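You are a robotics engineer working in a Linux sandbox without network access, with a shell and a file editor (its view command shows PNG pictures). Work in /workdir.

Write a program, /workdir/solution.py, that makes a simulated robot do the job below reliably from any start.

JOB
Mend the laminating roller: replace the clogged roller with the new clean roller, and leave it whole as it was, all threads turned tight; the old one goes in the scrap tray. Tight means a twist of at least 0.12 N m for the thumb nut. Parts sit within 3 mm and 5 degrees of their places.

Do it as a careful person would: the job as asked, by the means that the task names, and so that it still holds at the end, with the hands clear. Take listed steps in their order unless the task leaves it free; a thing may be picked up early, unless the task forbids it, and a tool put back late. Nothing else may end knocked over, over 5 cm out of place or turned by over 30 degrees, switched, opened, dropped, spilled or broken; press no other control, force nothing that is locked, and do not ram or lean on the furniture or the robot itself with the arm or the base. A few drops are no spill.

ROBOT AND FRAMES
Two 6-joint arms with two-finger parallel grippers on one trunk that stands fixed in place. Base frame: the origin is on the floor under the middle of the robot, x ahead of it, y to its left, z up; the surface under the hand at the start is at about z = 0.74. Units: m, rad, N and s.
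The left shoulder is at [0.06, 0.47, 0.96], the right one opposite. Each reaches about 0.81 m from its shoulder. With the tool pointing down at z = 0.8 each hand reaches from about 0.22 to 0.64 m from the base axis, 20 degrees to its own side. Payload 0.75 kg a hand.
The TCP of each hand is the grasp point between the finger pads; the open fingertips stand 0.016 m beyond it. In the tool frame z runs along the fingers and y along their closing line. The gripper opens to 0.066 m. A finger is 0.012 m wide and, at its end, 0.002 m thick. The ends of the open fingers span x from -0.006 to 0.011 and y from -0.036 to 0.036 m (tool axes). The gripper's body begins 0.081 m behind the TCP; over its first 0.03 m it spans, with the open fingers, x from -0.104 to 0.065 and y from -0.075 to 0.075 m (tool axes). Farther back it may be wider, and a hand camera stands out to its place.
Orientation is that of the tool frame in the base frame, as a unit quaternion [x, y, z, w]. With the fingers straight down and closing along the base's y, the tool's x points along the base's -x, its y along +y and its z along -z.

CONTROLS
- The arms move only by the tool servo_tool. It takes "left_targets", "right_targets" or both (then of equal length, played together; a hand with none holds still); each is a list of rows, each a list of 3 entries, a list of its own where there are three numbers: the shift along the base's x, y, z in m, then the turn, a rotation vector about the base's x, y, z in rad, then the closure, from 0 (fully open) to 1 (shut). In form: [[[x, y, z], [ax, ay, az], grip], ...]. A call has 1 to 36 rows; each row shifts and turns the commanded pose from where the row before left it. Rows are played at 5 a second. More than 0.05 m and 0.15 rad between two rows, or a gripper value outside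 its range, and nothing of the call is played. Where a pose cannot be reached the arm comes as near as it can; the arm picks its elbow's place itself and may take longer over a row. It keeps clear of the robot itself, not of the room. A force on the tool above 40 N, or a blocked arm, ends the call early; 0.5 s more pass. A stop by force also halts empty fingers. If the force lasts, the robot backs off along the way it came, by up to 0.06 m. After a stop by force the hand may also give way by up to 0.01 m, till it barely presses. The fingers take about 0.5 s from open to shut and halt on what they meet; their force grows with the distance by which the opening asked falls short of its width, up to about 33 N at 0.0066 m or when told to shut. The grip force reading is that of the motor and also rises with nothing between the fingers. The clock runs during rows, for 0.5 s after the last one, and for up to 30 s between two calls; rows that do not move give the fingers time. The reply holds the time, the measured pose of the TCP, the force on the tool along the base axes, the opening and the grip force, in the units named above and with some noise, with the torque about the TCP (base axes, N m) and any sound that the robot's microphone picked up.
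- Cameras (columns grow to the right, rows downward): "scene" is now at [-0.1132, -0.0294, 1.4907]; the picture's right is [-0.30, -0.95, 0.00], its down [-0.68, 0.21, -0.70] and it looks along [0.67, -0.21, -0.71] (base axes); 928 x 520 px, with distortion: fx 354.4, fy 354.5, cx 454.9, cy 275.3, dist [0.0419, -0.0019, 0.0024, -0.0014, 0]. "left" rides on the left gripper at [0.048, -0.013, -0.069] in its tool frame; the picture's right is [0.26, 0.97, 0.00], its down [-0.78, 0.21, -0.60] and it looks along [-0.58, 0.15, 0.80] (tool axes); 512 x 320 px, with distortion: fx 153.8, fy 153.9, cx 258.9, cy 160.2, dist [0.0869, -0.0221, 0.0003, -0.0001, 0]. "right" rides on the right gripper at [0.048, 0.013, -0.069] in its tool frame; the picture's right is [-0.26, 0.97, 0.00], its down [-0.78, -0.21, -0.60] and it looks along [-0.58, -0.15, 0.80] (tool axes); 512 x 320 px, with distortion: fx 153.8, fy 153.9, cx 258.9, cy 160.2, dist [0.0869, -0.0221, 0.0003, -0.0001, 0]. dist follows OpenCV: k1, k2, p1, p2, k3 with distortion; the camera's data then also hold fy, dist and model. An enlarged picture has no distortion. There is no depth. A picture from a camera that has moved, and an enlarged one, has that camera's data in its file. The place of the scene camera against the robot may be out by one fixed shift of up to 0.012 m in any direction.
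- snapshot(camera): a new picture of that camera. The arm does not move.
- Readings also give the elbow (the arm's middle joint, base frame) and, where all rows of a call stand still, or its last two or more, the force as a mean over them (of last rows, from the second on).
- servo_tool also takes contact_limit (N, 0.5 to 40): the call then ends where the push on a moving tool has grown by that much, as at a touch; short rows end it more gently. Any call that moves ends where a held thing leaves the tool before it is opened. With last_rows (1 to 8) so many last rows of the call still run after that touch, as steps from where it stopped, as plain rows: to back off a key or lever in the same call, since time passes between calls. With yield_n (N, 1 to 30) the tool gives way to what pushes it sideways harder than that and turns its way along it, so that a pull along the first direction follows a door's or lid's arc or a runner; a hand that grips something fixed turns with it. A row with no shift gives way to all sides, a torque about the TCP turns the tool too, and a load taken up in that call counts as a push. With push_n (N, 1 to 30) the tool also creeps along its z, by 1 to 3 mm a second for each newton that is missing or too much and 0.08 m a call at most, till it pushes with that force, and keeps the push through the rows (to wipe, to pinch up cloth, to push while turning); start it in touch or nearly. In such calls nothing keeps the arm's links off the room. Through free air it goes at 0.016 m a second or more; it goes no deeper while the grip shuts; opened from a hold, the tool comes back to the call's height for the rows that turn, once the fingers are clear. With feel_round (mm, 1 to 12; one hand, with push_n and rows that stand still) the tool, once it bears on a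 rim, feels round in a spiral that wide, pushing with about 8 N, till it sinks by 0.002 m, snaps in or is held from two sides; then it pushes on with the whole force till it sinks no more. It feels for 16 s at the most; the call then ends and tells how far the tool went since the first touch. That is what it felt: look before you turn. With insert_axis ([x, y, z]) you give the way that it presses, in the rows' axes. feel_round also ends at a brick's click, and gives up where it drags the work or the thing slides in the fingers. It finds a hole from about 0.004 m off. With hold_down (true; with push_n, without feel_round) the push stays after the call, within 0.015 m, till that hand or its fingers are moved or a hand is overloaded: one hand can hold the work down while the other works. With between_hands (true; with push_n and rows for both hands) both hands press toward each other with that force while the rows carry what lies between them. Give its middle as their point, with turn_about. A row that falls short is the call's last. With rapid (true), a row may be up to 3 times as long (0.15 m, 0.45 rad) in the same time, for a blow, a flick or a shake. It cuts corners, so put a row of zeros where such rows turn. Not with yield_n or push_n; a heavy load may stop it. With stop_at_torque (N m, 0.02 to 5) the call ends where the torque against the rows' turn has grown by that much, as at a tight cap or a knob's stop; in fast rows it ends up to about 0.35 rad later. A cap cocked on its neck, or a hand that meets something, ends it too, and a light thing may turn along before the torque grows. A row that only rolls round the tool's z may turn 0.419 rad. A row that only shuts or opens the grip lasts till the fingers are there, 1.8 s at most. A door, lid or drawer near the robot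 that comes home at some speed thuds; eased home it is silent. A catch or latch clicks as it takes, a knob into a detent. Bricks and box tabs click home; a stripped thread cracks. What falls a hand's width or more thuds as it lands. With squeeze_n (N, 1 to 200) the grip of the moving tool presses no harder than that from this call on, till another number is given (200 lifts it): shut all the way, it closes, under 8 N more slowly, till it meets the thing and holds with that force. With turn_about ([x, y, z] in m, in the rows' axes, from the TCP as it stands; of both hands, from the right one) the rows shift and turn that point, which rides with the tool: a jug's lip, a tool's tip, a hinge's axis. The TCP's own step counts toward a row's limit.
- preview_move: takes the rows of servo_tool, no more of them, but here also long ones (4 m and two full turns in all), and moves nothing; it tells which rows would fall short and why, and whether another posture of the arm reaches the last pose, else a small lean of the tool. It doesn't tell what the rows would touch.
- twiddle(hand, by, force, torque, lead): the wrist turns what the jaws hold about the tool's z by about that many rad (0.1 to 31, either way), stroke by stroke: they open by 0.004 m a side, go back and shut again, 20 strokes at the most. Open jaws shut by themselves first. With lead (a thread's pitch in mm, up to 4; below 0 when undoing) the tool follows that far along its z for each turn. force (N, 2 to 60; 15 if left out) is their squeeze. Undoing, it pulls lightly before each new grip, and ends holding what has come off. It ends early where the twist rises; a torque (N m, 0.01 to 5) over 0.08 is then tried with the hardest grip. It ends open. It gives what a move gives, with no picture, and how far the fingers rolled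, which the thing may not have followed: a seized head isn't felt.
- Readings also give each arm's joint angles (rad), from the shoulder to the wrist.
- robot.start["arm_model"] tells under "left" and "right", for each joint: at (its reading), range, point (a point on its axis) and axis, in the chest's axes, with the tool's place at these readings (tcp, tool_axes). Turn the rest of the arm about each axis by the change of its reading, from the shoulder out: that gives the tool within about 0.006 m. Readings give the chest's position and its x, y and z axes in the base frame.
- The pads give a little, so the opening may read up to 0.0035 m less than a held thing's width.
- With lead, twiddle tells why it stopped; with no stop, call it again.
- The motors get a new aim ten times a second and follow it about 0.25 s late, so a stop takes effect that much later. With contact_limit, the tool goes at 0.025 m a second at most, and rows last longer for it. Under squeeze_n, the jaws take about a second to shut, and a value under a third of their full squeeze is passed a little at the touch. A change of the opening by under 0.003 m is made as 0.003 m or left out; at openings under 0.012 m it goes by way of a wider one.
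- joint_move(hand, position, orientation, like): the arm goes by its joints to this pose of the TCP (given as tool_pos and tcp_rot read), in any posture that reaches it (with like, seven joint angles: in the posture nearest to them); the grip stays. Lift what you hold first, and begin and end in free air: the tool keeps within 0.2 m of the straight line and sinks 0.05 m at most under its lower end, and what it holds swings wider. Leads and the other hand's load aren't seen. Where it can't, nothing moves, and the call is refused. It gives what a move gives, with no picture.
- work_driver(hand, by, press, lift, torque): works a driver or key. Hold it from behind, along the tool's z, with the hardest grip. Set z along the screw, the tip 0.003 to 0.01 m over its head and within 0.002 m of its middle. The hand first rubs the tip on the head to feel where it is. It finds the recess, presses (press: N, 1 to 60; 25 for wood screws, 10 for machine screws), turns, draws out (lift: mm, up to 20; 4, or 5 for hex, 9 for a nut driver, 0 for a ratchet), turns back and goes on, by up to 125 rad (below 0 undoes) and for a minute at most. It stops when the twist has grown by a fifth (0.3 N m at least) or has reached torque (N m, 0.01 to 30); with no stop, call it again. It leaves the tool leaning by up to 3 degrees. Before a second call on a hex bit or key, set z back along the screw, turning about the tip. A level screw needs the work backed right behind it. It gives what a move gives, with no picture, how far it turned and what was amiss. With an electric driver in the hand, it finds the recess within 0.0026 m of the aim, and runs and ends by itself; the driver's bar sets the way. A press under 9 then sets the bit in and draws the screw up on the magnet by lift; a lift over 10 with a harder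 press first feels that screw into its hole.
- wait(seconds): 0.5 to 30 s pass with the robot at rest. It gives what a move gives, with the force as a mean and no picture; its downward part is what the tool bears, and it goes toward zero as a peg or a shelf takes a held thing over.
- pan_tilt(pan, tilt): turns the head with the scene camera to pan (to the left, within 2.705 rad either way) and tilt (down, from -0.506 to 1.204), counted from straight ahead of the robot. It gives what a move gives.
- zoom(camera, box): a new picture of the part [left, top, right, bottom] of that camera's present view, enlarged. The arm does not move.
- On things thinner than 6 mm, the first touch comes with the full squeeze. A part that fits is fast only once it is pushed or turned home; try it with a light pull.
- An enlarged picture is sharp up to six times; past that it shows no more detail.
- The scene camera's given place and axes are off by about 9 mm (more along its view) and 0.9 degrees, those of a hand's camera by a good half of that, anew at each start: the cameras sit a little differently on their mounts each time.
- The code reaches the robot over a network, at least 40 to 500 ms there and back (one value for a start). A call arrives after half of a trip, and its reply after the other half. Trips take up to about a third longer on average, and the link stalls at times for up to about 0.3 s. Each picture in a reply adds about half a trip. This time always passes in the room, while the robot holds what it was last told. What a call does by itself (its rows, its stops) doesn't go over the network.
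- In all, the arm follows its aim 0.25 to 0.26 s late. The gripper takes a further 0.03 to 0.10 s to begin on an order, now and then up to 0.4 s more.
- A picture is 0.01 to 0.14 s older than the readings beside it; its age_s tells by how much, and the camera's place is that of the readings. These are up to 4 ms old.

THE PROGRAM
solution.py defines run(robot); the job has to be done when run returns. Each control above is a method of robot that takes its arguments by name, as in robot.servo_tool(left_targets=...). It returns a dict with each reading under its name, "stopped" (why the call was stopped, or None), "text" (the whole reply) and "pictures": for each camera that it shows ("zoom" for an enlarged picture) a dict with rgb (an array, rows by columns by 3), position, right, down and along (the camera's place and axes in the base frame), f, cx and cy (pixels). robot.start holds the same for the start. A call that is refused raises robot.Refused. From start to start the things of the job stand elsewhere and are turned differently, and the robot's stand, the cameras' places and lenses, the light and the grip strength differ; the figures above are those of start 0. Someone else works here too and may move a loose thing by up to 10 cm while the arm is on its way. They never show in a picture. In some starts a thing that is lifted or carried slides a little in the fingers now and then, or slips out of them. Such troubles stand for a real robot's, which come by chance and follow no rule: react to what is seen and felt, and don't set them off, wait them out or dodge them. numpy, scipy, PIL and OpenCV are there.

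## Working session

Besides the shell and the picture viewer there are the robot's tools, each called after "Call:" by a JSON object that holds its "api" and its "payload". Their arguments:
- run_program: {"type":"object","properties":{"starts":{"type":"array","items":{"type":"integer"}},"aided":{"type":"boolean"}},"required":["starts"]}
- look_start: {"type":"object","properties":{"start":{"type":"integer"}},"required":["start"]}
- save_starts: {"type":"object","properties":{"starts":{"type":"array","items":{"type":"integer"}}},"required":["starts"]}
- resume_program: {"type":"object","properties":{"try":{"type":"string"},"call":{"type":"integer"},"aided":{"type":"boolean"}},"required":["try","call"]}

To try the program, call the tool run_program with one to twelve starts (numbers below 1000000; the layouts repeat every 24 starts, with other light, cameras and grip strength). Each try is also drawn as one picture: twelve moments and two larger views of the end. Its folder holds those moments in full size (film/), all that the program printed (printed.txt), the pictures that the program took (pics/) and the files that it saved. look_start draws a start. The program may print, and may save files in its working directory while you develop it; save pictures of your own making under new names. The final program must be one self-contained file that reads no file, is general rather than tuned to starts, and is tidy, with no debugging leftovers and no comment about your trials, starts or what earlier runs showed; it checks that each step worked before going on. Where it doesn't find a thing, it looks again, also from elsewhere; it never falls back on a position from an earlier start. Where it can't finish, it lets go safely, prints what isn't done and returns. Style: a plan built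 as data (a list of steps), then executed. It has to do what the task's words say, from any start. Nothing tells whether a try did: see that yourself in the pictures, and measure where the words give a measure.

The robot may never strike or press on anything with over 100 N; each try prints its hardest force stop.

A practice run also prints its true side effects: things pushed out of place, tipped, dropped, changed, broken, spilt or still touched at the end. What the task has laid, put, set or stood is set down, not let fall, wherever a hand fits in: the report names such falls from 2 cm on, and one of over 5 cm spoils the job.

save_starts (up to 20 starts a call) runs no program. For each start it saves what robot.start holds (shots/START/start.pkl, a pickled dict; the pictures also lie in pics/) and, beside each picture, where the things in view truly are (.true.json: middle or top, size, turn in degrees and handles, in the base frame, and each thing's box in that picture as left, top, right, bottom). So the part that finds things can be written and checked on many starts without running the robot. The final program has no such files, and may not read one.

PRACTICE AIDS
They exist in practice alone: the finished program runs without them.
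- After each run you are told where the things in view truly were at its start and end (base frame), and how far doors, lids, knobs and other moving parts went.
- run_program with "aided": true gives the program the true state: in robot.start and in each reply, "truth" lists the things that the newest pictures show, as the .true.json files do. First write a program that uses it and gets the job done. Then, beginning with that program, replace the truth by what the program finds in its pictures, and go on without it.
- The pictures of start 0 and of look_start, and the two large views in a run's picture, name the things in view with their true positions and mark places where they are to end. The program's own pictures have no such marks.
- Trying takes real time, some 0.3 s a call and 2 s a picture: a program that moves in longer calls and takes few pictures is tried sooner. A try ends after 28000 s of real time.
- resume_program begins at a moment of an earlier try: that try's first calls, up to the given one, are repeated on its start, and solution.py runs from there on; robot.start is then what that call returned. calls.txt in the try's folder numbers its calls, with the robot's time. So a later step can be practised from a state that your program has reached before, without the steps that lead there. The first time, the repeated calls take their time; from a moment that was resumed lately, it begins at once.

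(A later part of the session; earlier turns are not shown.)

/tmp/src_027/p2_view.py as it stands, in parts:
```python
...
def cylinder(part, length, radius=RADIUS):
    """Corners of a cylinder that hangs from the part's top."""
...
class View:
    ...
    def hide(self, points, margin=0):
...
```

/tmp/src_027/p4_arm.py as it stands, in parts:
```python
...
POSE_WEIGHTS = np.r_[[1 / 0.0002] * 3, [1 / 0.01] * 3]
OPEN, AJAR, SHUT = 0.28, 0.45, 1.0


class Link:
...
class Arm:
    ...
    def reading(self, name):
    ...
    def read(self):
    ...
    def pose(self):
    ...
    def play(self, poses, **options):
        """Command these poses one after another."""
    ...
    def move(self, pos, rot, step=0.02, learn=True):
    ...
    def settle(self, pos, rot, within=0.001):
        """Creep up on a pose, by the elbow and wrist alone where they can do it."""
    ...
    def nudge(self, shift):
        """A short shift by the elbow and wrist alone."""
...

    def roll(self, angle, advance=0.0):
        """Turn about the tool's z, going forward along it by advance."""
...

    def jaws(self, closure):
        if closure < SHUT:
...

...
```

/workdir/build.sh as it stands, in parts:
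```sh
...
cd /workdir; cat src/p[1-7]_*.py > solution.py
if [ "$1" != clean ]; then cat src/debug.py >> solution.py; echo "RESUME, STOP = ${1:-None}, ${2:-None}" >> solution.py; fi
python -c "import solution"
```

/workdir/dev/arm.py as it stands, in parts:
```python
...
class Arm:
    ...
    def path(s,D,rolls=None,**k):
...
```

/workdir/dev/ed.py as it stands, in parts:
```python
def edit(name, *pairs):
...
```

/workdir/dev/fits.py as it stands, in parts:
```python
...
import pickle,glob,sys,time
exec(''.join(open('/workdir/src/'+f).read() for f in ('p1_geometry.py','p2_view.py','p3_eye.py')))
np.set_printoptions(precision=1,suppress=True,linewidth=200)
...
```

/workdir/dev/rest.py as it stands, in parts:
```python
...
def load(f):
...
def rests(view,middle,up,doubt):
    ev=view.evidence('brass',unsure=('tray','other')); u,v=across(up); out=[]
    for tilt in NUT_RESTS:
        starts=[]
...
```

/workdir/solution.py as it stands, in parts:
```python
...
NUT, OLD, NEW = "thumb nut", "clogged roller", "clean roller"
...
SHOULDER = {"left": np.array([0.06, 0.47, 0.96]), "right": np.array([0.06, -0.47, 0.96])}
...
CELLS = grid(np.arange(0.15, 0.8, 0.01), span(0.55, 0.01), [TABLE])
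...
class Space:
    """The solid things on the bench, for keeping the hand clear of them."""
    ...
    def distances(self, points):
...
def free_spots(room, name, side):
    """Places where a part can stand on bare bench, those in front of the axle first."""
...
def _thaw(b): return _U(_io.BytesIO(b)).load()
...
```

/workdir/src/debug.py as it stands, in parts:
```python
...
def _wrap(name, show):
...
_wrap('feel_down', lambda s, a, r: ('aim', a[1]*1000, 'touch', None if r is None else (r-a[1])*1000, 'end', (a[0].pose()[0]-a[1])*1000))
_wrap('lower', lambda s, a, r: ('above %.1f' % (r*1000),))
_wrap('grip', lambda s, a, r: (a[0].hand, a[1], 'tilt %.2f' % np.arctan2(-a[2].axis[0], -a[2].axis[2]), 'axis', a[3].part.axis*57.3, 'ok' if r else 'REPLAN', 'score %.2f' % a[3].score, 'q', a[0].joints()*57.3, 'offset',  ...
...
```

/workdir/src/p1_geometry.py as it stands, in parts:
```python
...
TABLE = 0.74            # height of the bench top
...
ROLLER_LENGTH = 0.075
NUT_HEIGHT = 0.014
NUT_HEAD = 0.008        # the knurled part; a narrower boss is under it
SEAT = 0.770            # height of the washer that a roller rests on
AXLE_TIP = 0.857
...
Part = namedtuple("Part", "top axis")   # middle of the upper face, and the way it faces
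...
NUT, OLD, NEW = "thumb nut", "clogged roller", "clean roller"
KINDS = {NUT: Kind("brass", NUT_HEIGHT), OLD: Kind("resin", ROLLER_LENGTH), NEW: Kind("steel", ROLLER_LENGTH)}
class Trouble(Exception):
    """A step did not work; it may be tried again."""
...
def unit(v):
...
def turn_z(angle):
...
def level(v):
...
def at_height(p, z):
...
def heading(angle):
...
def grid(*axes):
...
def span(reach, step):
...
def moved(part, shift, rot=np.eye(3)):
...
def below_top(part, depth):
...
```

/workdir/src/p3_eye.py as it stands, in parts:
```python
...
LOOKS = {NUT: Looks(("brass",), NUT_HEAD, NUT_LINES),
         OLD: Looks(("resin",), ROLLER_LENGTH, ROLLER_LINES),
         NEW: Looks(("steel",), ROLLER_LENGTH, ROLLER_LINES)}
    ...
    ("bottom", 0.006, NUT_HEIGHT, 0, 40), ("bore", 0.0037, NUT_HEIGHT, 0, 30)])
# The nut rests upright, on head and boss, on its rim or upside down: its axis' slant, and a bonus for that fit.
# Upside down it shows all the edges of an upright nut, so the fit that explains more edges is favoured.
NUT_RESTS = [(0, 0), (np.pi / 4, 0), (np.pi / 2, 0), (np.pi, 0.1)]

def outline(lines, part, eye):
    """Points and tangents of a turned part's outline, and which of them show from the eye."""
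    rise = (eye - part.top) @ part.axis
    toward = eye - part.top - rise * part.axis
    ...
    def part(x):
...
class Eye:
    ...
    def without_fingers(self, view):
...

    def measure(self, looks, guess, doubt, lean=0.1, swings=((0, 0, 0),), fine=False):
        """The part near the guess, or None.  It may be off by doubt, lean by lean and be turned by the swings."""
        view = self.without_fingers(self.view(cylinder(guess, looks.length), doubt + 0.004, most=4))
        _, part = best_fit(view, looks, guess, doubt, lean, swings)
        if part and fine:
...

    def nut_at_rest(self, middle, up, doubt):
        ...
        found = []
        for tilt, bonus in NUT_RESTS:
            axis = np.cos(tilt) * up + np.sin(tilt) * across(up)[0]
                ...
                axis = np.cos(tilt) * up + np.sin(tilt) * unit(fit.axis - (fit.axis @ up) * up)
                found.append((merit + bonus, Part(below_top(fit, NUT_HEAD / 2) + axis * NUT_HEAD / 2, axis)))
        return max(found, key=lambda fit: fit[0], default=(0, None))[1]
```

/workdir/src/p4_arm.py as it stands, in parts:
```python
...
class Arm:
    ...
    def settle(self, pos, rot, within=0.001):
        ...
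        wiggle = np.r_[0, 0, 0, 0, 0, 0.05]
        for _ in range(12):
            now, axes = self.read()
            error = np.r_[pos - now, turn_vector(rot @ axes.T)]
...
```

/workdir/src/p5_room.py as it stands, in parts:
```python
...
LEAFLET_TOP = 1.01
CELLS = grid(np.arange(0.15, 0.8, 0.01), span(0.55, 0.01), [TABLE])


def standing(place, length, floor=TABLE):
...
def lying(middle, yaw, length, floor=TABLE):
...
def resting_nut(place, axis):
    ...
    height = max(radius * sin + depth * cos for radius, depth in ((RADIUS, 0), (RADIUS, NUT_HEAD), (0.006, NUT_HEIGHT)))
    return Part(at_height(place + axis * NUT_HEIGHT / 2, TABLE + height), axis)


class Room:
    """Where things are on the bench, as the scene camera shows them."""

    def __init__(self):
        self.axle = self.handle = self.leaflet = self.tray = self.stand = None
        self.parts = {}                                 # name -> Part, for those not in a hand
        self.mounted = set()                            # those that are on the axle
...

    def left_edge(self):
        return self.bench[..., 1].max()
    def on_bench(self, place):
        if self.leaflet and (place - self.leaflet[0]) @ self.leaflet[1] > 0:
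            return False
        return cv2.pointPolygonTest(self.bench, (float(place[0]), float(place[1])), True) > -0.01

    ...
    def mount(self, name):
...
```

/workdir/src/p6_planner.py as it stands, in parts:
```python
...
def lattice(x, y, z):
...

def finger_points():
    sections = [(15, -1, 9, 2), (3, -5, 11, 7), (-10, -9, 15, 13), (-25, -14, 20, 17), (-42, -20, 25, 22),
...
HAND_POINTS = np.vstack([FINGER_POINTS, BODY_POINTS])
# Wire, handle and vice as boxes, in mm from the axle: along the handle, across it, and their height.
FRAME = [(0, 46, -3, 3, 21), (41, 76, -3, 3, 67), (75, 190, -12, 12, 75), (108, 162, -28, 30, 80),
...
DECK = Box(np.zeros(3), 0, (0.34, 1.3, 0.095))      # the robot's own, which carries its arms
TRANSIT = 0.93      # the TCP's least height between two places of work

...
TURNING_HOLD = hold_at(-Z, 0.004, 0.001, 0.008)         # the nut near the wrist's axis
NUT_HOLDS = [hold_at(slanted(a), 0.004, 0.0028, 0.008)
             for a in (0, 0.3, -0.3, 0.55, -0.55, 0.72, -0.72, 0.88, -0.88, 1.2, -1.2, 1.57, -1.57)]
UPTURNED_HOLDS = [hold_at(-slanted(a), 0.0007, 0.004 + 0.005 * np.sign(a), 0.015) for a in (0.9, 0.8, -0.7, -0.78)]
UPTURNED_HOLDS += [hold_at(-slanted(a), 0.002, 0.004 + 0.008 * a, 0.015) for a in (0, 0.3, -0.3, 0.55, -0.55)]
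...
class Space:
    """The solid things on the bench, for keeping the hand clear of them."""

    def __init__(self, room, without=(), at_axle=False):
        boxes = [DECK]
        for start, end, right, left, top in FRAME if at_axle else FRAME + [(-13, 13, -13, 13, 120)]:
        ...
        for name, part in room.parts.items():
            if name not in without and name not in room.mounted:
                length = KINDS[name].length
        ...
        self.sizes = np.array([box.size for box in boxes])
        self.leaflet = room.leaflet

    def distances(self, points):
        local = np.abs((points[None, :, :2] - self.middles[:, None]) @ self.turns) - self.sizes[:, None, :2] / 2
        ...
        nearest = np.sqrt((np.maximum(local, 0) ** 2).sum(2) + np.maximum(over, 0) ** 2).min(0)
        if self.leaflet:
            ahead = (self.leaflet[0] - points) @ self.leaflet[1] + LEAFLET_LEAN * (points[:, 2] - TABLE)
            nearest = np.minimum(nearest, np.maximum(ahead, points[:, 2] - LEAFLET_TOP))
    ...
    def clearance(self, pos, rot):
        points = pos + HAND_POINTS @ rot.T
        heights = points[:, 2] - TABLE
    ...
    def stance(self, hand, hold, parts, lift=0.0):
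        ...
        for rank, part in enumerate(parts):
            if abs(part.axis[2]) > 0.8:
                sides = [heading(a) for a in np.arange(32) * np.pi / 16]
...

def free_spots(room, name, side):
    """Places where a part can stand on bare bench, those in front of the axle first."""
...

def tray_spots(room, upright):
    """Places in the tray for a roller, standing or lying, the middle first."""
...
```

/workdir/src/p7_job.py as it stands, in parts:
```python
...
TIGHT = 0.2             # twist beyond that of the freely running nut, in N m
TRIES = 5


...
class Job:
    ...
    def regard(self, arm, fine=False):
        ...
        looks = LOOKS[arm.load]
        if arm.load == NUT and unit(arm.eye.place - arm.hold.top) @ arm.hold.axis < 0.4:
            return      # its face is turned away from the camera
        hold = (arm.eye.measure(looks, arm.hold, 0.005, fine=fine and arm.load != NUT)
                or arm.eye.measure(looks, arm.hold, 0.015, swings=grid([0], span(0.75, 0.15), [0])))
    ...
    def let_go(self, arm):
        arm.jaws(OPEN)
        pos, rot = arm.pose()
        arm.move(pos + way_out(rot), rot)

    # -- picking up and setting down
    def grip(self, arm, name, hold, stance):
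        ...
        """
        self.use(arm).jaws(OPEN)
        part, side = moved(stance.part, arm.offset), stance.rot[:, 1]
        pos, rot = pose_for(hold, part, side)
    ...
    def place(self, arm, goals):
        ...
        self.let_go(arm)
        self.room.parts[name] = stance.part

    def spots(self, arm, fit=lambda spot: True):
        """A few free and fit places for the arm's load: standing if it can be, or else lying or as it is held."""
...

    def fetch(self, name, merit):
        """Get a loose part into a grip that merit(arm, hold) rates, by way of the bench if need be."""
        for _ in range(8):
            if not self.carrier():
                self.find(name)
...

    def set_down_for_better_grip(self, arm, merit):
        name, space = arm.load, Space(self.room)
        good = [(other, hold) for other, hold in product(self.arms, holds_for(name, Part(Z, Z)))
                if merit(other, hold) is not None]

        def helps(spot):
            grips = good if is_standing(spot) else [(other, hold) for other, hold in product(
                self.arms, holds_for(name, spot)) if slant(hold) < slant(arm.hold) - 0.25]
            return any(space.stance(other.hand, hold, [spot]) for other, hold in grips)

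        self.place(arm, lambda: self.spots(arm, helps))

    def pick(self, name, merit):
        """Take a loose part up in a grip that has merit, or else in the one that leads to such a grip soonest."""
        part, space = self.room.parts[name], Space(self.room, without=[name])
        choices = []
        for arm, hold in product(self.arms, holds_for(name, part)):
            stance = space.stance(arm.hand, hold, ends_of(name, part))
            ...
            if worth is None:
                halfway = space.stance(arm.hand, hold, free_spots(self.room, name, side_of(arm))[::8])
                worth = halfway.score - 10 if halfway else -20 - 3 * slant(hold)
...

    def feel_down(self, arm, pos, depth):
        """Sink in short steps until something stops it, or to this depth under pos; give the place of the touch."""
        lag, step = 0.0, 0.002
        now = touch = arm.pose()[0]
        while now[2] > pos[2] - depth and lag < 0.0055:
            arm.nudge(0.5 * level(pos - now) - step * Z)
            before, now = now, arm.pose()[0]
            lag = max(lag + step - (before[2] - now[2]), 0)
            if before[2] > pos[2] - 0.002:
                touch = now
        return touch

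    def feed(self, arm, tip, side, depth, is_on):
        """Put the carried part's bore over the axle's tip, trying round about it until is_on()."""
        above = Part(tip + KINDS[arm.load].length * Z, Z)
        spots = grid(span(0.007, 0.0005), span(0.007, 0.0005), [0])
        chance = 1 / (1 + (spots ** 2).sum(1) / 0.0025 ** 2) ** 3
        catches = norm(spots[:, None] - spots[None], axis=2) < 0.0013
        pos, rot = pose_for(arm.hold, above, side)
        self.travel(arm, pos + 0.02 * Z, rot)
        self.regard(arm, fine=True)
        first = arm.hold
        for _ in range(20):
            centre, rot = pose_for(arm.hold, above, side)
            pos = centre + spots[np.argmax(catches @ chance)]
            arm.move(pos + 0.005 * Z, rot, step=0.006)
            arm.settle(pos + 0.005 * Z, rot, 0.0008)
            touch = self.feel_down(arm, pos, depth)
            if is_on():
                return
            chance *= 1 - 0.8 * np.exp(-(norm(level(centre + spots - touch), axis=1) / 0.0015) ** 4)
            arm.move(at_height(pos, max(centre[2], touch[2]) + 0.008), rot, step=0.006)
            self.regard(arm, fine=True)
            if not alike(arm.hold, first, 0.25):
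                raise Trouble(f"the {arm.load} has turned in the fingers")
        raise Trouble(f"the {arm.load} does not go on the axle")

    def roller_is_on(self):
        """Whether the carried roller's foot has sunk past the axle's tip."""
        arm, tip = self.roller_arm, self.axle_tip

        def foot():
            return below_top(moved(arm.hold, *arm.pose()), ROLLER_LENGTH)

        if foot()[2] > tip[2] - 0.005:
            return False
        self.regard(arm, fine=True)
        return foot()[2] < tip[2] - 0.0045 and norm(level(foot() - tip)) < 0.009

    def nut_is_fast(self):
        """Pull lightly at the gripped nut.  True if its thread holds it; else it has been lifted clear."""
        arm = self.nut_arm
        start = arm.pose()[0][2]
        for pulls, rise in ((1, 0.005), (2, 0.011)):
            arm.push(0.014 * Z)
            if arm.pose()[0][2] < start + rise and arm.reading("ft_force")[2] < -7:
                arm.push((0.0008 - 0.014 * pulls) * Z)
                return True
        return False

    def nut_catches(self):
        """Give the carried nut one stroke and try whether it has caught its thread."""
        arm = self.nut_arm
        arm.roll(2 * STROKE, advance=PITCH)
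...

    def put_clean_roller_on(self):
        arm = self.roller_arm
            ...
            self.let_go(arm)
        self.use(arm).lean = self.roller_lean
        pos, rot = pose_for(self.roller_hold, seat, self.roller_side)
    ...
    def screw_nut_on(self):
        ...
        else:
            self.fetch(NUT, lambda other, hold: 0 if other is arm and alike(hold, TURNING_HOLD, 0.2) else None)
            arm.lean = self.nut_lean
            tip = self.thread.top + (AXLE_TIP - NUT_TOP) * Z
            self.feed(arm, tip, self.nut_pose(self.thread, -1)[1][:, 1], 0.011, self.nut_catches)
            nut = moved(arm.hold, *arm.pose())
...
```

```bash
cd /workdir; ls runs/036_start104 | grep -v -E "^fit|^look" ; cat dev/reachmap.py; for s in 104 105 106 101; do echo == $s; grep -E "  look" runs/036_start$s/log.txt | tail -2 | cut -c1-250; done; grep -E "  look" runs/034*/log.txt | tail -1 | cut -c1-250
```

```text
calls.txt
film
film.png
log.txt
pics
printed.txt
solution.py
step0.pkl
step1.pkl
step2.pkl
step3.pkl
step4.pkl
step5.pkl
step6.pkl
import sys,pickle,glob; sys.path.insert(0,'/workdir')
import solution as S
from solution import *
for f in sys.argv[1:]:
    job=S._thaw(pickle.load(open(f'runs/{f}/step6.pkl','rb'))['job']); room=job.room
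    sp=Space(room,without=[NUT])
    print(f, (room.axle*1000).round(), 'leaflet x %.3f'%room.leaflet[0][0])
    for dx in np.arange(.12,-.121,-.02):
        row=''; row2=''
        for dy in np.arange(.12,-.121,-.02):
            p=room.axle+[dx,dy,0]
            if sp.distances(at_height(p,TABLE+.005)[None])[0]<.005 or not room.on_bench(p): row+='# '; row2+='# '; continue
            ok=lambda part,H: any(sp.stance(a.hand,h,[part]) for h in H for a in job.arms)
            row+='. ' if ok(resting_nut(p,Z),NUT_HOLDS[:9]) else 'X '
            row2+='%d '%sum(ok(resting_nut(p,heading(y)),NUT_HOLDS[3::2]) for y in np.arange(8)*np.pi/4)
        print(row,'   ',row2)
== 104
  look 13 axle [ 526.9 -127.8] tray [455.   -8.3] stand [618.1  -9.5] {'clogg': [460.0, -9.0, 778.0], 'thumb': [508.0, -199.0, 747.0]}
  look 14 axle [ 526.9 -127.8] tray [455.   -8.3] stand [618.1  -9.5] {'clogg': [459.0, -8.0, 778.0], 'thumb': [508.0, -199.0, 747.0]}
== 105
  look 38 axle [426.9 -25.1] tray [398.3  79.5] stand [529.6 115.8] {'clogg': [401.0, 80.0, 778.0], 'thumb?': [391.0, -63.0, 747.0]}
  look 39 axle [426.9 -25.1] tray [400.3  79.6] stand [529.6 115.8] {'clogg': [401.0, 80.0, 778.0], 'thumb': [387.0, -63.0, 752.0]}
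== 106
  look 15 axle [428.7 -81.1] tray [355.6  37.6] stand [519.8  38.6] {'clogg': [362.0, 38.0, 778.0], 'thumb': [354.0, -122.0, 752.0]}
  look 16 axle [428.7 -81.1] tray [355.6  37.6] stand [519.8  38.6] {'clogg': [362.0, 38.0, 778.0], 'thumb': [354.0, -122.0, 752.0]}
== 101
  look 26 axle [429.1 -36.3] tray [355.   82.9] stand [518.3  85.4] {'clogg?': [357.0, 83.0, 778.0]}
  look 27 axle [429.1 -36.3] tray [355.   82.9] stand [518.3  85.4] {'clogg?': [357.0, 83.0, 778.0], 'thumb?': [330.0, -70.0, 747.0]}
  look 9 axle [425.3  73.5] tray [352.3 195.2] stand [516.  195.5] {'clogg': [362.0, 189.0, 778.0], 'thumb?': [491.0, 77.0, 752.0]}
```

```bash
cd /workdir; cat dev/restpics.py; ls dev; ls shots | head -40; cat shots/4/pics/*scene*.true.json | head -c 2500
```

```text
import sys,pickle; sys.path.insert(0,'/workdir')
import numpy as np, cv2
from solution import *
tiles=[]
for a in sys.argv[1:]:
    run,ns=a.split(':')
    for n in ns.split(','):
        d=pickle.load(open(f'runs/{run}/fit{int(n):03d}.pkl','rb'))
        v=View(d['pics'][0],d['place'],d['axes'],d['bench'])
        c=below_top(Part(*d['r']),.006) if d['r'] else d['middle']
        p=v.project(c); s=v.scale(c)*.022
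        M=np.array([[100/s,0,100-p[0]*100/s],[0,100/s,100-p[1]*100/s]])
        t=cv2.warpAffine(v.rgb,M,(200,200),flags=cv2.INTER_CUBIC)
        cv2.putText(t,f'{run[-3:]}:{n} {2*s:.0f}px',(2,12),0,.45,(255,255,255)); tiles.append(t)
while len(tiles)%6: tiles.append(0*tiles[0])
cv2.imwrite('/tmp/p.png',np.vstack([np.hstack(tiles[i:i+6]) for i in range(0,len(tiles),6)])[...,::-1])
arm.py
base.py
calib.py
desc.py
e1.py
e10.py
e11.py
e12.py
e13.py
e14.py
e15.py
e2.py
e3.py
e4.py
e5.py
e6.py
e7.py
e8.py
e9.py
ecc.py
ed.py
fitfinger.py
fits.py
gap.py
inhand.py
kin.py
plot.py
pull.py
reachmap.py
rel.py
rest.py
rest2.py
restpics.py
seated.py
story.py
summ.py
tight.py
vis.py
vis2.py
0
1
10
11
12
13
14
15
16
17
18
19
2
20
21
22
23
3
4
5
6
7
8
9
{"time_s": 0.0, "things": [{"name": "clean roller", "centre": [0.381, 0.141, 0.777], "size": [0.025, 0.024, 0.075], "yaw": -83.0, "tilt": 0, "foot_top_z": [0.74, 0.815], "box": [440, 226, 452, 257]}, {"name": "thumb nut", "centre": [0.425, 0.07, 0.853], "size": [0.024, 0.024, 0.014], "yaw": -90.0, "tilt": 0, "foot_top_z": [0.846, 0.86], "box": [478, 201, 492, 213]}, {"name": "clogged roller", "centre": [0.425, 0.07, 0.807], "size": [0.025, 0.024, 0.075], "yaw": -90.0, "tilt": 0, "foot_top_z": [0.77, 0.845], "box": [477, 209, 491, 238]}, {"name": "scrap", "top": [0.546, 0.077, 0.744], "size": [0.124, 0.094], "yaw": -175.0}, {"name": "roller stand", "centre": [0.515, 0.19, 0.755], "size": [0.07, 0.06, 0.031], "yaw": -90.0, "tilt": 0, "foot_top_z": [0.74, 0.771], "box": [420, 189, 456, 215]}, {"name": "silicone cup", "centre": [0.305, -0.39, 0.77], "size": [0.056, 0.056, 0.06], "yaw": -90.0, "tilt": 0, "foot_top_z": [0.74, 0.8], "box": [693, 305, 741, 345]}, {"name": "gasket", "centre": [0.465, -0.355, 0.749], "size": [0.175, 0.175, 0.018],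 "yaw": -90.0, "tilt": 0, "foot_top_z": [0.74, 0.758], "box": [639, 226, 730, 299]}, {"name": "scrap tray", "centre": [0.546, 0.077, 0.756], "size": [0.13, 0.1, 0.032], "yaw": -175.0, "tilt": 0, "foot_top_z": [0.74, 0.772], "box": [464, 171, 512, 224]}]}
```

```bash
cd /workdir; cat > dev/roommap.py <<'EOF'
import sys,pickle,glob; sys.path.insert(0,'/workdir')
import solution as S
from solution import *
tiles=[]
for f in sys.argv[2:]:
    job=S._thaw(pickle.load(open(f'runs/{f}/step{sys.argv[1]}.pkl','rb'))['job']); room=job.room
    sp=Space(room,NUT) if hasattr(S,'OPENING') else Space(room,[NUT])
    W=400; sc=450
    px=lambda p:(int(W/2-(p[1]-room.axle[1]+.08)*sc),int(330-(p[0]-.12)*sc))
    im=np.zeros((340,W,3),np.uint8)
    d=sp.distances(CELLS+[0,0,.005])
    for c,g,e in zip(CELLS,room.green,d):
        col=(255,255,255) if e<.004 else (40,110,40) if g else (60,60,60)
        cv2.circle(im,px(c),2,col,-1)
    for h in SHOULDER:
        for r in (.45,.59): cv2.circle(im,px(SHOULDER[h]),int(r*sc),(200,120,0),1)
    if NUT in room.parts: cv2.circle(im,px(room.parts[NUT].top),5,(0,255,255),-1)
    if hasattr(S,'OPENING'):
        for k,s in enumerate(free_spots(room,NUT,job.nut_arm.hand)[:8]): cv2.circle(im,px(s.top),4 if k==0 else 2,(0,0,255),-1)
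    cv2.putText(im,f[-8:]+' '+job.nut_arm.hand,(2,12),0,.45,(255,255,255)); tiles.append(im)
while len(tiles)%4: tiles.append(0*tiles[0])
cv2.imwrite('/tmp/p.png',np.vstack([np.hstack(tiles[i:i+4]) for i in range(0,len(tiles),4)]))
EOF
python dev/roommap.py 3 $(ls runs | grep ^036)
```

```text
(no output)
```

View /tmp/p.png

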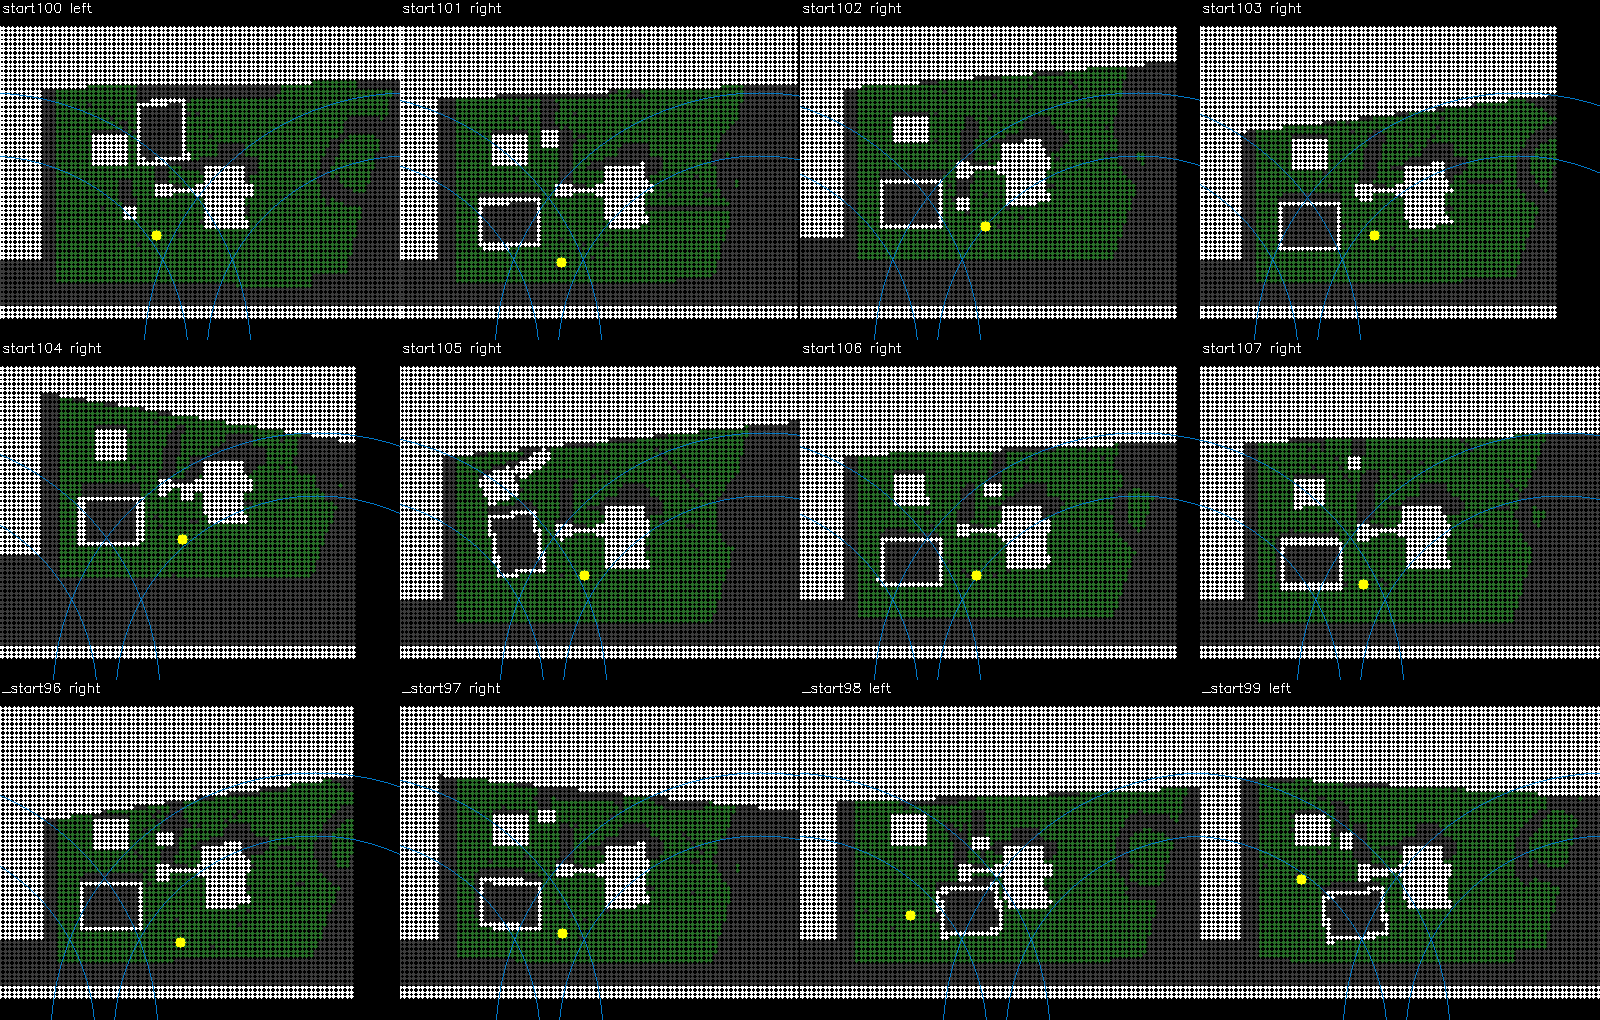

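```bash
cd /workdir; cp -r src src_036
python - <<'EOF'
exec(open('dev/ed.py').read())
edit('p4_arm.py',
('''OPEN, AJAR, SHUT = 0.28, 0.45, 1.0
''','''OPEN, AJAR, SHUT = 0.28, 0.45, 1.0
OPENING = {NUT: AJAR, OLD: OPEN, NEW: OPEN, None: OPEN}         # for taking a part and for letting it go
'''),
(('    def roll(self, angle','    def jaws('),'''    def stir(self, radius):
        """Lead the command twice round a level circle, which frees a part that has wedged."""
        pos, rot = self.aim
        self.play([(pos + radius * heading(a), rot) for a in np.arange(16) * np.pi / 4] + [(pos, rot)] * 2)

    def roll(self, angle, advance=0.0):
        """Turn about the tool's z, or about the carried part's axis, going forward by advance."""
        pos, rot = self.aim
        centre = level(self.hold.top) if self.load else np.zeros(3)
        count = int(abs(angle) / 0.4) + 1
        self.play([(pos + rot @ (centre - turn_z(angle * t) @ centre + advance * t * Z), rot @ turn_z(angle * t))
                   for t in np.arange(1, count + 1) / count])

'''))
edit('p5_room.py',
('''CELLS = grid(np.arange(0.15, 0.8, 0.01), span(0.55, 0.01), [TABLE])
''','''CELL = 0.01
MAP = grid(np.arange(0.15, 0.8, CELL), span(0.75, CELL), [TABLE]).reshape(-1, 151, 3)
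CELLS = MAP.reshape(-1, 3)
'''),
('''    return Part(at_height(place + axis * NUT_HEIGHT / 2, TABLE + height), axis)
''','''    return Part(at_height(place + axis * NUT_HEIGHT / 2, TABLE + height), axis)


def settled(nut):
    """The rest that the nut sinks into when it is let go on the bench."""
    tilt = min(NUT_RESTS, key=lambda rest: abs(rest - np.arccos(nut.axis[2])))
    axis = np.cos(tilt) * Z + np.sin(tilt) * heading(np.arctan2(nut.axis[1], nut.axis[0]))
    return resting_nut(below_top(nut, NUT_HEIGHT / 2), axis)
'''),
('''    def left_edge(self):''','''    def gaps(self, also_free=False):
        """A map of how far it is from each cell to the nearest one that is not bare bench."""
        free = self.green | also_free
        for name in set(self.parts) - self.mounted:
            free |= norm(level(CELLS - self.parts[name].top), axis=1) < 0.04
        free = cv2.morphologyEx(free.reshape(MAP.shape[:2]).astype(np.uint8), cv2.MORPH_CLOSE, np.ones((3, 3)))
        return cv2.distanceTransform(free, cv2.DIST_L2, 5) * CELL

    def clutter(self):
        """A map of how far it is to the things that stand past the vice and are no part of the job."""
        return self.gaps((CELLS[:, 1] > self.axle[1] - 0.26) | (CELLS[:, 0] < self.bench[..., 0].min() + 0.04))

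    def left_edge(self):'''),
('''        if self.leaflet and (place - self.leaflet[0]) @ self.leaflet[1] > 0:
            return False
''','''        if norm(level(place - self.axle)) > 0.48 or (self.leaflet and (place - self.leaflet[0]) @ self.leaflet[1] > 0):
            return False
'''))
edit('p3_eye.py',
(('# The nut rests upright','\n\ndef outline'),'''NUT_RESTS = (0, np.pi / 4, np.pi / 2, np.pi)    # the slant of its axis: upright, on head and boss, on its rim, upturned
'''),
('''    def measure(self, looks, guess, doubt, lean=0.1, swings=((0, 0, 0),), fine=False):
        """The part near the guess, or None.  It may be off by doubt, lean by lean and be turned by the swings."""
        view = self.without_fingers(self.view(cylinder(guess, looks.length), doubt + 0.004, most=4))
''','''    def measure(self, looks, guess, doubt, lean=0.1, swings=((0, 0, 0),), fine=False, behind=None):
        """The part near the guess, or None.  It may be off by doubt, lean by lean and be turned by the swings."""
        view = self.without_fingers(self.view(cylinder(guess, looks.length), doubt + 0.004, most=4))
        if behind is not None:
            view.hide(behind, view.f / 120)
'''),
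('for tilt, bonus in NUT_RESTS:','for tilt in NUT_RESTS:'),
('''                found.append((merit + bonus,''','''                # Seen from its boss, the nut has the edges of its other side as well, and more that could be missed.
                bonus = 0.17 * np.clip(unit(fit.top - self.place) @ axis / 0.3, 0, 1)
                found.append((merit + bonus,'''))
edit('p6_planner.py',
(('def finger_points','# Wire, handle'),'''def finger_points(closure):
    sections = [(15, -1, 9, 2), (3, -5, 11, 7), (-10, -9, 15, 13), (-25, -14, 20, 17), (-42, -20, 25, 22),
                (-60, -25, 31, 22)]
    return np.array([[x, side * (33 * (1 - closure) + y), z] for z, back, front, thick in sections
                     for x, y, side in product((back, front), (0, thick), (-1, 1))]) / 1000


FINGER_POINTS = finger_points(OPEN)
BODY_POINTS = np.vstack([lattice((-33, 33), (-76, 76), (-108, -78)), lattice((44, 67), (-24, 24), (-98, -74)),
                         lattice((-112, -60), (-22, 22), (-143, -102)), lattice((-35, 35), (-35, 35), (-235, -108))])
'''),
('''TRANSIT = 0.93 ''','''CLUTTER_TOP = TABLE + 0.07
TRANSIT = 0.93 '''),
('''NUT_HOLDS = [hold_at(slanted(a), 0.004, 0.0028, 0.008)
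             for a in (0, 0.3, -0.3, 0.55, -0.55, 0.72, -0.72, 0.88, -0.88, 1.2, -1.2, 1.57, -1.57)]
''','''NUT_HOLDS = [hold_at(slanted(a), 0.004, 0.0028, 0.008 if a else 0.007)
             for a in (0, 0.3, -0.3, 0.55, -0.55, 0.72, -0.72, 0.88, -0.88, 1.2, -1.2, 1.57, -1.57, 1.9, -1.9, 2.3, -2.3)]
'''),
('''    """The solid things on the bench, for keeping the hand clear of them."""

    def __init__(self, room, without=(), at_axle=False):
''','''    """The solid things on the bench, for keeping the hand clear of them while it handles one part."""

    def __init__(self, room, handled=None, at_axle=False):
'''),
('if name not in without and name not in room.mounted:','if name != handled and name not in room.mounted:'),
('''        self.leaflet = room.leaflet

''','''        self.leaflet, self.clutter = room.leaflet, room.clutter()
        self.hand = np.vstack([finger_points(OPENING[handled]), BODY_POINTS])

'''),
('''        if self.leaflet:
            ahead''','''        cells = np.clip(np.round((points - MAP[0, 0]) / CELL).astype(int), 0, np.array(MAP.shape) - 1)
        nearest = np.minimum(nearest, np.maximum(self.clutter[cells[:, 0], cells[:, 1]], points[:, 2] - CLUTTER_TOP))
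        if self.leaflet:
            ahead'''),
('points = pos + HAND_POINTS @ rot.T','points = pos + self.hand @ rot.T'),
(('def free_spots','def tray_spots'),'''def free_spots(room, name, hand):
    """Places where a part can stand on bare bench, the best for this hand first.

    A roller goes in front of the axle.  The nut goes where it has most room all round, in easy reach.
    """
    spots, gaps = MAP[::2, ::2].reshape(-1, 3), room.gaps()[::2, ::2].ravel()
    clear = Space(room, name).distances(spots)
    free = (gaps > 0.035) & (clear > 0.045)
    for place in room.shunned:
        free &= norm(level(spots - place), axis=1) > 0.04
    if name == NUT:
        reach = norm(level(spots - SHOULDER[hand]), axis=1)
        cost = 0.1 * np.abs(reach - 0.42) + np.maximum(np.abs(reach - 0.43) - 0.13, 0) - np.minimum(gaps, clear)
    else:
        cost = norm(level(spots - room.axle) - [-0.1, 0.064 * SHOULDER[hand][1], 0], axis=1)
    return [standing(spot, KINDS[name].length) for spot in spots[free][np.argsort(cost[free])]]


def ways_to_rest(name, hold, spots):
    """Lists of poses in which a part may be let go at these spots, the most upright first."""
    yaws = np.arange(12) * np.pi / 6
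    if name != NUT:
        return [spots[:60], [moved(spot, 0.008 * Z) for spot in spots[:20]],
                [lying(spot.top, yaw, ROLLER_LENGTH) for spot in spots[:20] for yaw in yaws]]
    some = spots[:40:2] + spots[40::6]
    ways = [[resting_nut(spot.top, np.cos(tilt) * Z + np.sin(tilt) * heading(yaw)) for spot in some for yaw in yaws]
            for tilt in (0.35, np.pi / 4, np.pi / 2, 1.78) if abs(tilt - slant(hold)) < 0.95]
    return [spots] * int(slant(hold) < 0.95) + ways + [[resting_nut(spot.top, -Z) for spot in spots]]


'''))
EOF
grep -n "without=\|Space(" src/*.py
```

```text
src/p6_planner.py:172:    clear = Space(room, name).distances(spots)
src/p7_job.py:146:            space = Space(self.room)
src/p7_job.py:209:            stance = Space(self.room).stance(arm.hand, arm.hold, goals())
src/p7_job.py:230:        space, free = Space(self.room, without=[name]), free_spots(self.room, name, side_of(arm))
src/p7_job.py:255:        name, space = arm.load, Space(self.room)
src/p7_job.py:268:        part, space = self.room.parts[name], Space(self.room, without=[name])
src/p7_job.py:480:        stance = Space(self.room, without=[OLD]).stance(arm.hand, hold, self.tray_goals(hold))
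src/p7_job.py:493:            stance = Space(self.room, at_axle=True).stance(arm.hand, hold, [self.room.seat(OLD)], lift=0.1)
src/p7_job.py:496:                pick = clean and is_standing(clean) and Space(self.room, [NEW]).stance(arm.hand, hold, [clean])
```

```bash
cd /workdir; python - <<'EOF'
exec(open('dev/ed.py').read())
edit('p6_planner.py',
('if abs(part.axis[2]) > 0.8:','if abs(part.axis[2]) > 0.99:'))
edit('p7_job.py',
('TRIES = 5\n','TRIES = 15\n'),
('''        if arm.load == NUT and unit(arm.eye.place - arm.hold.top) @ arm.hold.axis < 0.4:
            return      # its face is turned away from the camera
''','''        if arm.load == NUT and slant(arm.hold) > 0.25:
            return      # its face does not show well enough
'''),
('''        arm.jaws(OPEN)
        pos, rot = arm.pose()
        arm.move(pos + way_out(rot), rot)
''','''        arm.jaws(OPENING[arm.load])
        pos, rot = arm.pose()
        arm.move(pos + way_out(rot), rot)
'''),
('self.use(arm).jaws(OPEN)\n        part, side','self.use(arm).jaws(OPENING[name])\n        part, side'),
('stance = Space(self.room).stance(arm.hand, arm.hold, goals())','stance = Space(self.room, name).stance(arm.hand, arm.hold, goals())'),
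('        self.room.parts[name] = stance.part\n','        self.room.parts[name] = settled(stance.part) if name == NUT else stance.part\n'),
(('    def spots(self','    def fetch('),'''    def free_spots(self, arm, name):
        return free_spots(self.room, name, (self.nut_arm if name == NUT else arm).hand)

    def spots(self, arm, fit=lambda spot: True):
        """A few free and fit places for the arm's load, as upright as it can be set down."""
        space, ways = Space(self.room, arm.load), ways_to_rest(arm.load, arm.hold, self.free_spots(arm, arm.load))
        for wanted, places in product((fit, lambda spot: True), ways):
            found = list(islice((spot for spot in places if space.stance(arm.hand, arm.hold, [spot]) and wanted(spot)), 5))
            if found:
                return found
        return []

'''),
('''        for _ in range(8):
            if not self.carrier():''','''        for _ in range(12):
            if not self.carrier():'''),
(('    def set_down_for_better_grip','    def pick('),'''    def set_down_for_better_grip(self, arm, merit):
        name, space = arm.load, Space(self.room, arm.load)
        good = [(other, hold) for other, hold in product(self.arms, holds_for(name, Part(Z, Z)))
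                if merit(other, hold) is not None]

        def helps(spot):
            most = slant(arm.hold) - 0.25
            if name == NUT:
                spot = settled(spot)
                most = min(most, np.arccos(spot.axis[2]) - 0.6)
            grips = good if is_standing(spot) else [
                (other, hold) for other, hold in product(self.arms, holds_for(name, spot)) if slant(hold) < most]
            return any(space.stance(other.hand, hold, [spot]) for other, hold in grips)

        self.place(arm, lambda: self.spots(arm, helps))

'''),
('Space(self.room, without=[name])\n        choices','Space(self.room, name)\n        choices'),
('free_spots(self.room, name, side_of(arm))[::8])','self.free_spots(arm, name)[:120:8])'),
('Space(self.room, without=[OLD])','Space(self.room, OLD)'),
('Space(self.room, [NEW])','Space(self.room, NEW)'),
(('    def feel_down','    def roller_is_on'),'''    def feel_down(self, arm, pos, depth):
        """Sink in short steps until something stops it, or to this depth under pos; give the place of the touch."""
        lag, step = 0.0, 0.002
        now = touch = arm.pose()[0]
        while now[2] > pos[2] - depth and lag < (0.0055 if arm.reading("ft_force")[2] > 2.5 else 0.01):
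            arm.nudge(0.5 * level(pos - now) - step * Z)
            before, now = now, arm.pose()[0]
            lag = max(lag + step - (before[2] - now[2]), 0)
            if before[2] > pos[2] - 0.002:
                touch = now
        return touch

    def sight_axle(self, arm, tip):
        """The axle's tip, from the roller on it that shows past the carried nut."""
        roller = Part(tip + (SEAT + ROLLER_LENGTH - AXLE_TIP) * Z, Z)
        seen = self.sight(arm, LOOKS[NEW], roller, 0.004, lean=0.02, behind=cylinder(arm.hold, NUT_HEAD))
        return at_height(seen.top, tip[2]) if seen and norm(seen.top - roller.top) < 0.008 else tip

    def feed(self, arm, tip, side, depth, merit, is_on):
        """Put the carried part's bore over the axle's tip, trying round about it until is_on()."""
        length = KINDS[arm.load].length
        spots = grid(span(0.007, 0.0005), span(0.007, 0.0005), [0])
        chance = 1 / (1 + (spots ** 2).sum(1) / 0.0025 ** 2) ** 3
        catches = norm(spots[:, None] - spots[None], axis=2) < 0.0013
        pos, rot = pose_for(arm.hold, Part(tip + length * Z, Z), side)
        self.travel(arm, pos + 0.02 * Z, rot)
        for _ in range(20):
            self.regard(arm, fine=True)
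            if merit(arm, arm.hold) is None:
                raise Trouble(f"the {arm.load} has shifted in the fingers")
            aside = spots[np.argmax(catches @ chance)]
            pos, rot = pose_for(arm.hold, Part(tip + aside + length * Z, Z), side)
            arm.move(pos + 0.005 * Z, rot, step=0.006)
            if arm.load == NUT:
                pos = pos + self.sight_axle(arm, tip) - tip
            arm.settle(pos + 0.005 * Z, rot, 0.0008)
            touch = self.feel_down(arm, pos, depth)
            if is_on():
                return
            chance *= 1 - 0.8 * np.exp(-(norm(level(pos - aside + spots - touch), axis=1) / 0.0015) ** 4)
            arm.move(at_height(pos, max(pos[2], touch[2]) + 0.008), rot, step=0.006)
        raise Trouble(f"the {arm.load} does not go on the axle")

    def roller_foot(self):
        arm = self.roller_arm
        return below_top(moved(arm.hold, *arm.pose()), ROLLER_LENGTH)

'''),
(('    def roller_is_on','    def nut_is_fast'),'''    def roller_is_on(self):
        """Whether the carried roller's foot has sunk past the axle's tip."""
        if self.roller_foot()[2] > self.axle_tip[2] - 0.005:
            return False
        self.regard(self.roller_arm, fine=True)
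        past = self.roller_foot() - self.axle_tip
        return past[2] < -0.0045 and norm(past[:2]) < 0.009

    def slide_roller_down(self):
        """Take the roller down the axle to its seat, stirring it free where it wedges."""
        arm, seat = self.roller_arm, self.axle_tip[2] + SEAT - AXLE_TIP
        pos, rot = pose_for(arm.hold, Part(self.roller_foot() + ROLLER_LENGTH * Z, Z), self.roller_side)
        stirs = 0
        while (way := self.roller_foot()[2] - seat) > 0.012:
            height = arm.pose()[0][2]
            arm.move(at_height(pos, height - min(way - 0.005, 0.012)), rot, step=0.005, learn=False)
            if arm.pose()[0][2] > height - 0.003:
                stirs += 1
                if stirs > 10:
                    raise Trouble("the clean roller sticks on the axle")
                arm.move(at_height(pos, arm.pose()[0][2] - 0.006), rot, learn=False)
                arm.stir(min(0.003 + 0.002 * stirs, 0.011))
                self.regard(arm)
        self.lower(arm, at_height(pos, arm.pose()[0][2] - way), rot)

'''),
(('    def put_clean_roller_on','        self.use(arm).lean'),'''    def roller_merit(self, arm, hold):
        return 0 if arm is self.roller_arm and alike(hold, self.roller_hold, 0.2) else None

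    def nut_merit(self, arm, hold):
        return 0 if arm is self.nut_arm and slant(hold) < 0.2 and norm(hold.top - TURNING_HOLD.top) < 0.005 else None

    def put_clean_roller_on(self):
        arm = self.roller_arm
        seat = Part(self.axle_tip + (SEAT + ROLLER_LENGTH - AXLE_TIP) * Z, Z)
        if NEW not in self.room.mounted:
            self.fetch(NEW, self.roller_merit)
            arm.lean = self.roller_lean
            self.feed(arm, self.axle_tip, self.roller_side, 0.006, self.roller_merit, self.roller_is_on)
            self.slide_roller_down()
            self.room.mount(NEW)
            self.let_go(arm)
'''),
('self.fetch(NUT, lambda other, hold: 0 if other is arm and alike(hold, TURNING_HOLD, 0.2) else None)','self.fetch(NUT, self.nut_merit)'),
('0.011, self.nut_catches)','0.011, self.nut_merit, self.nut_catches)'),
)
edit('debug.py',
("_wrap('lower'","_wrap('sight_axle', lambda s, a, r: ('moved', (r-a[1])*1000))\n_wrap('slide_roller_down', lambda s, a, r: None)\n_wrap('lower'"))
EOF
grep -n "side_of\|alike" src/*.py; ./build.sh None None
```

```text
src/p6_planner.py:61:def alike(hold, other, angle):
src/p7_job.py:9:def side_of(arm):
src/p7_job.py:74:            if name in self.look_from_above(arm, self.room.axle + np.array(step) * [1, side_of(arm), 0]):
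src/p7_job.py:567:        return 0 if arm is self.roller_arm and alike(hold, self.roller_hold, 0.2) else None
```

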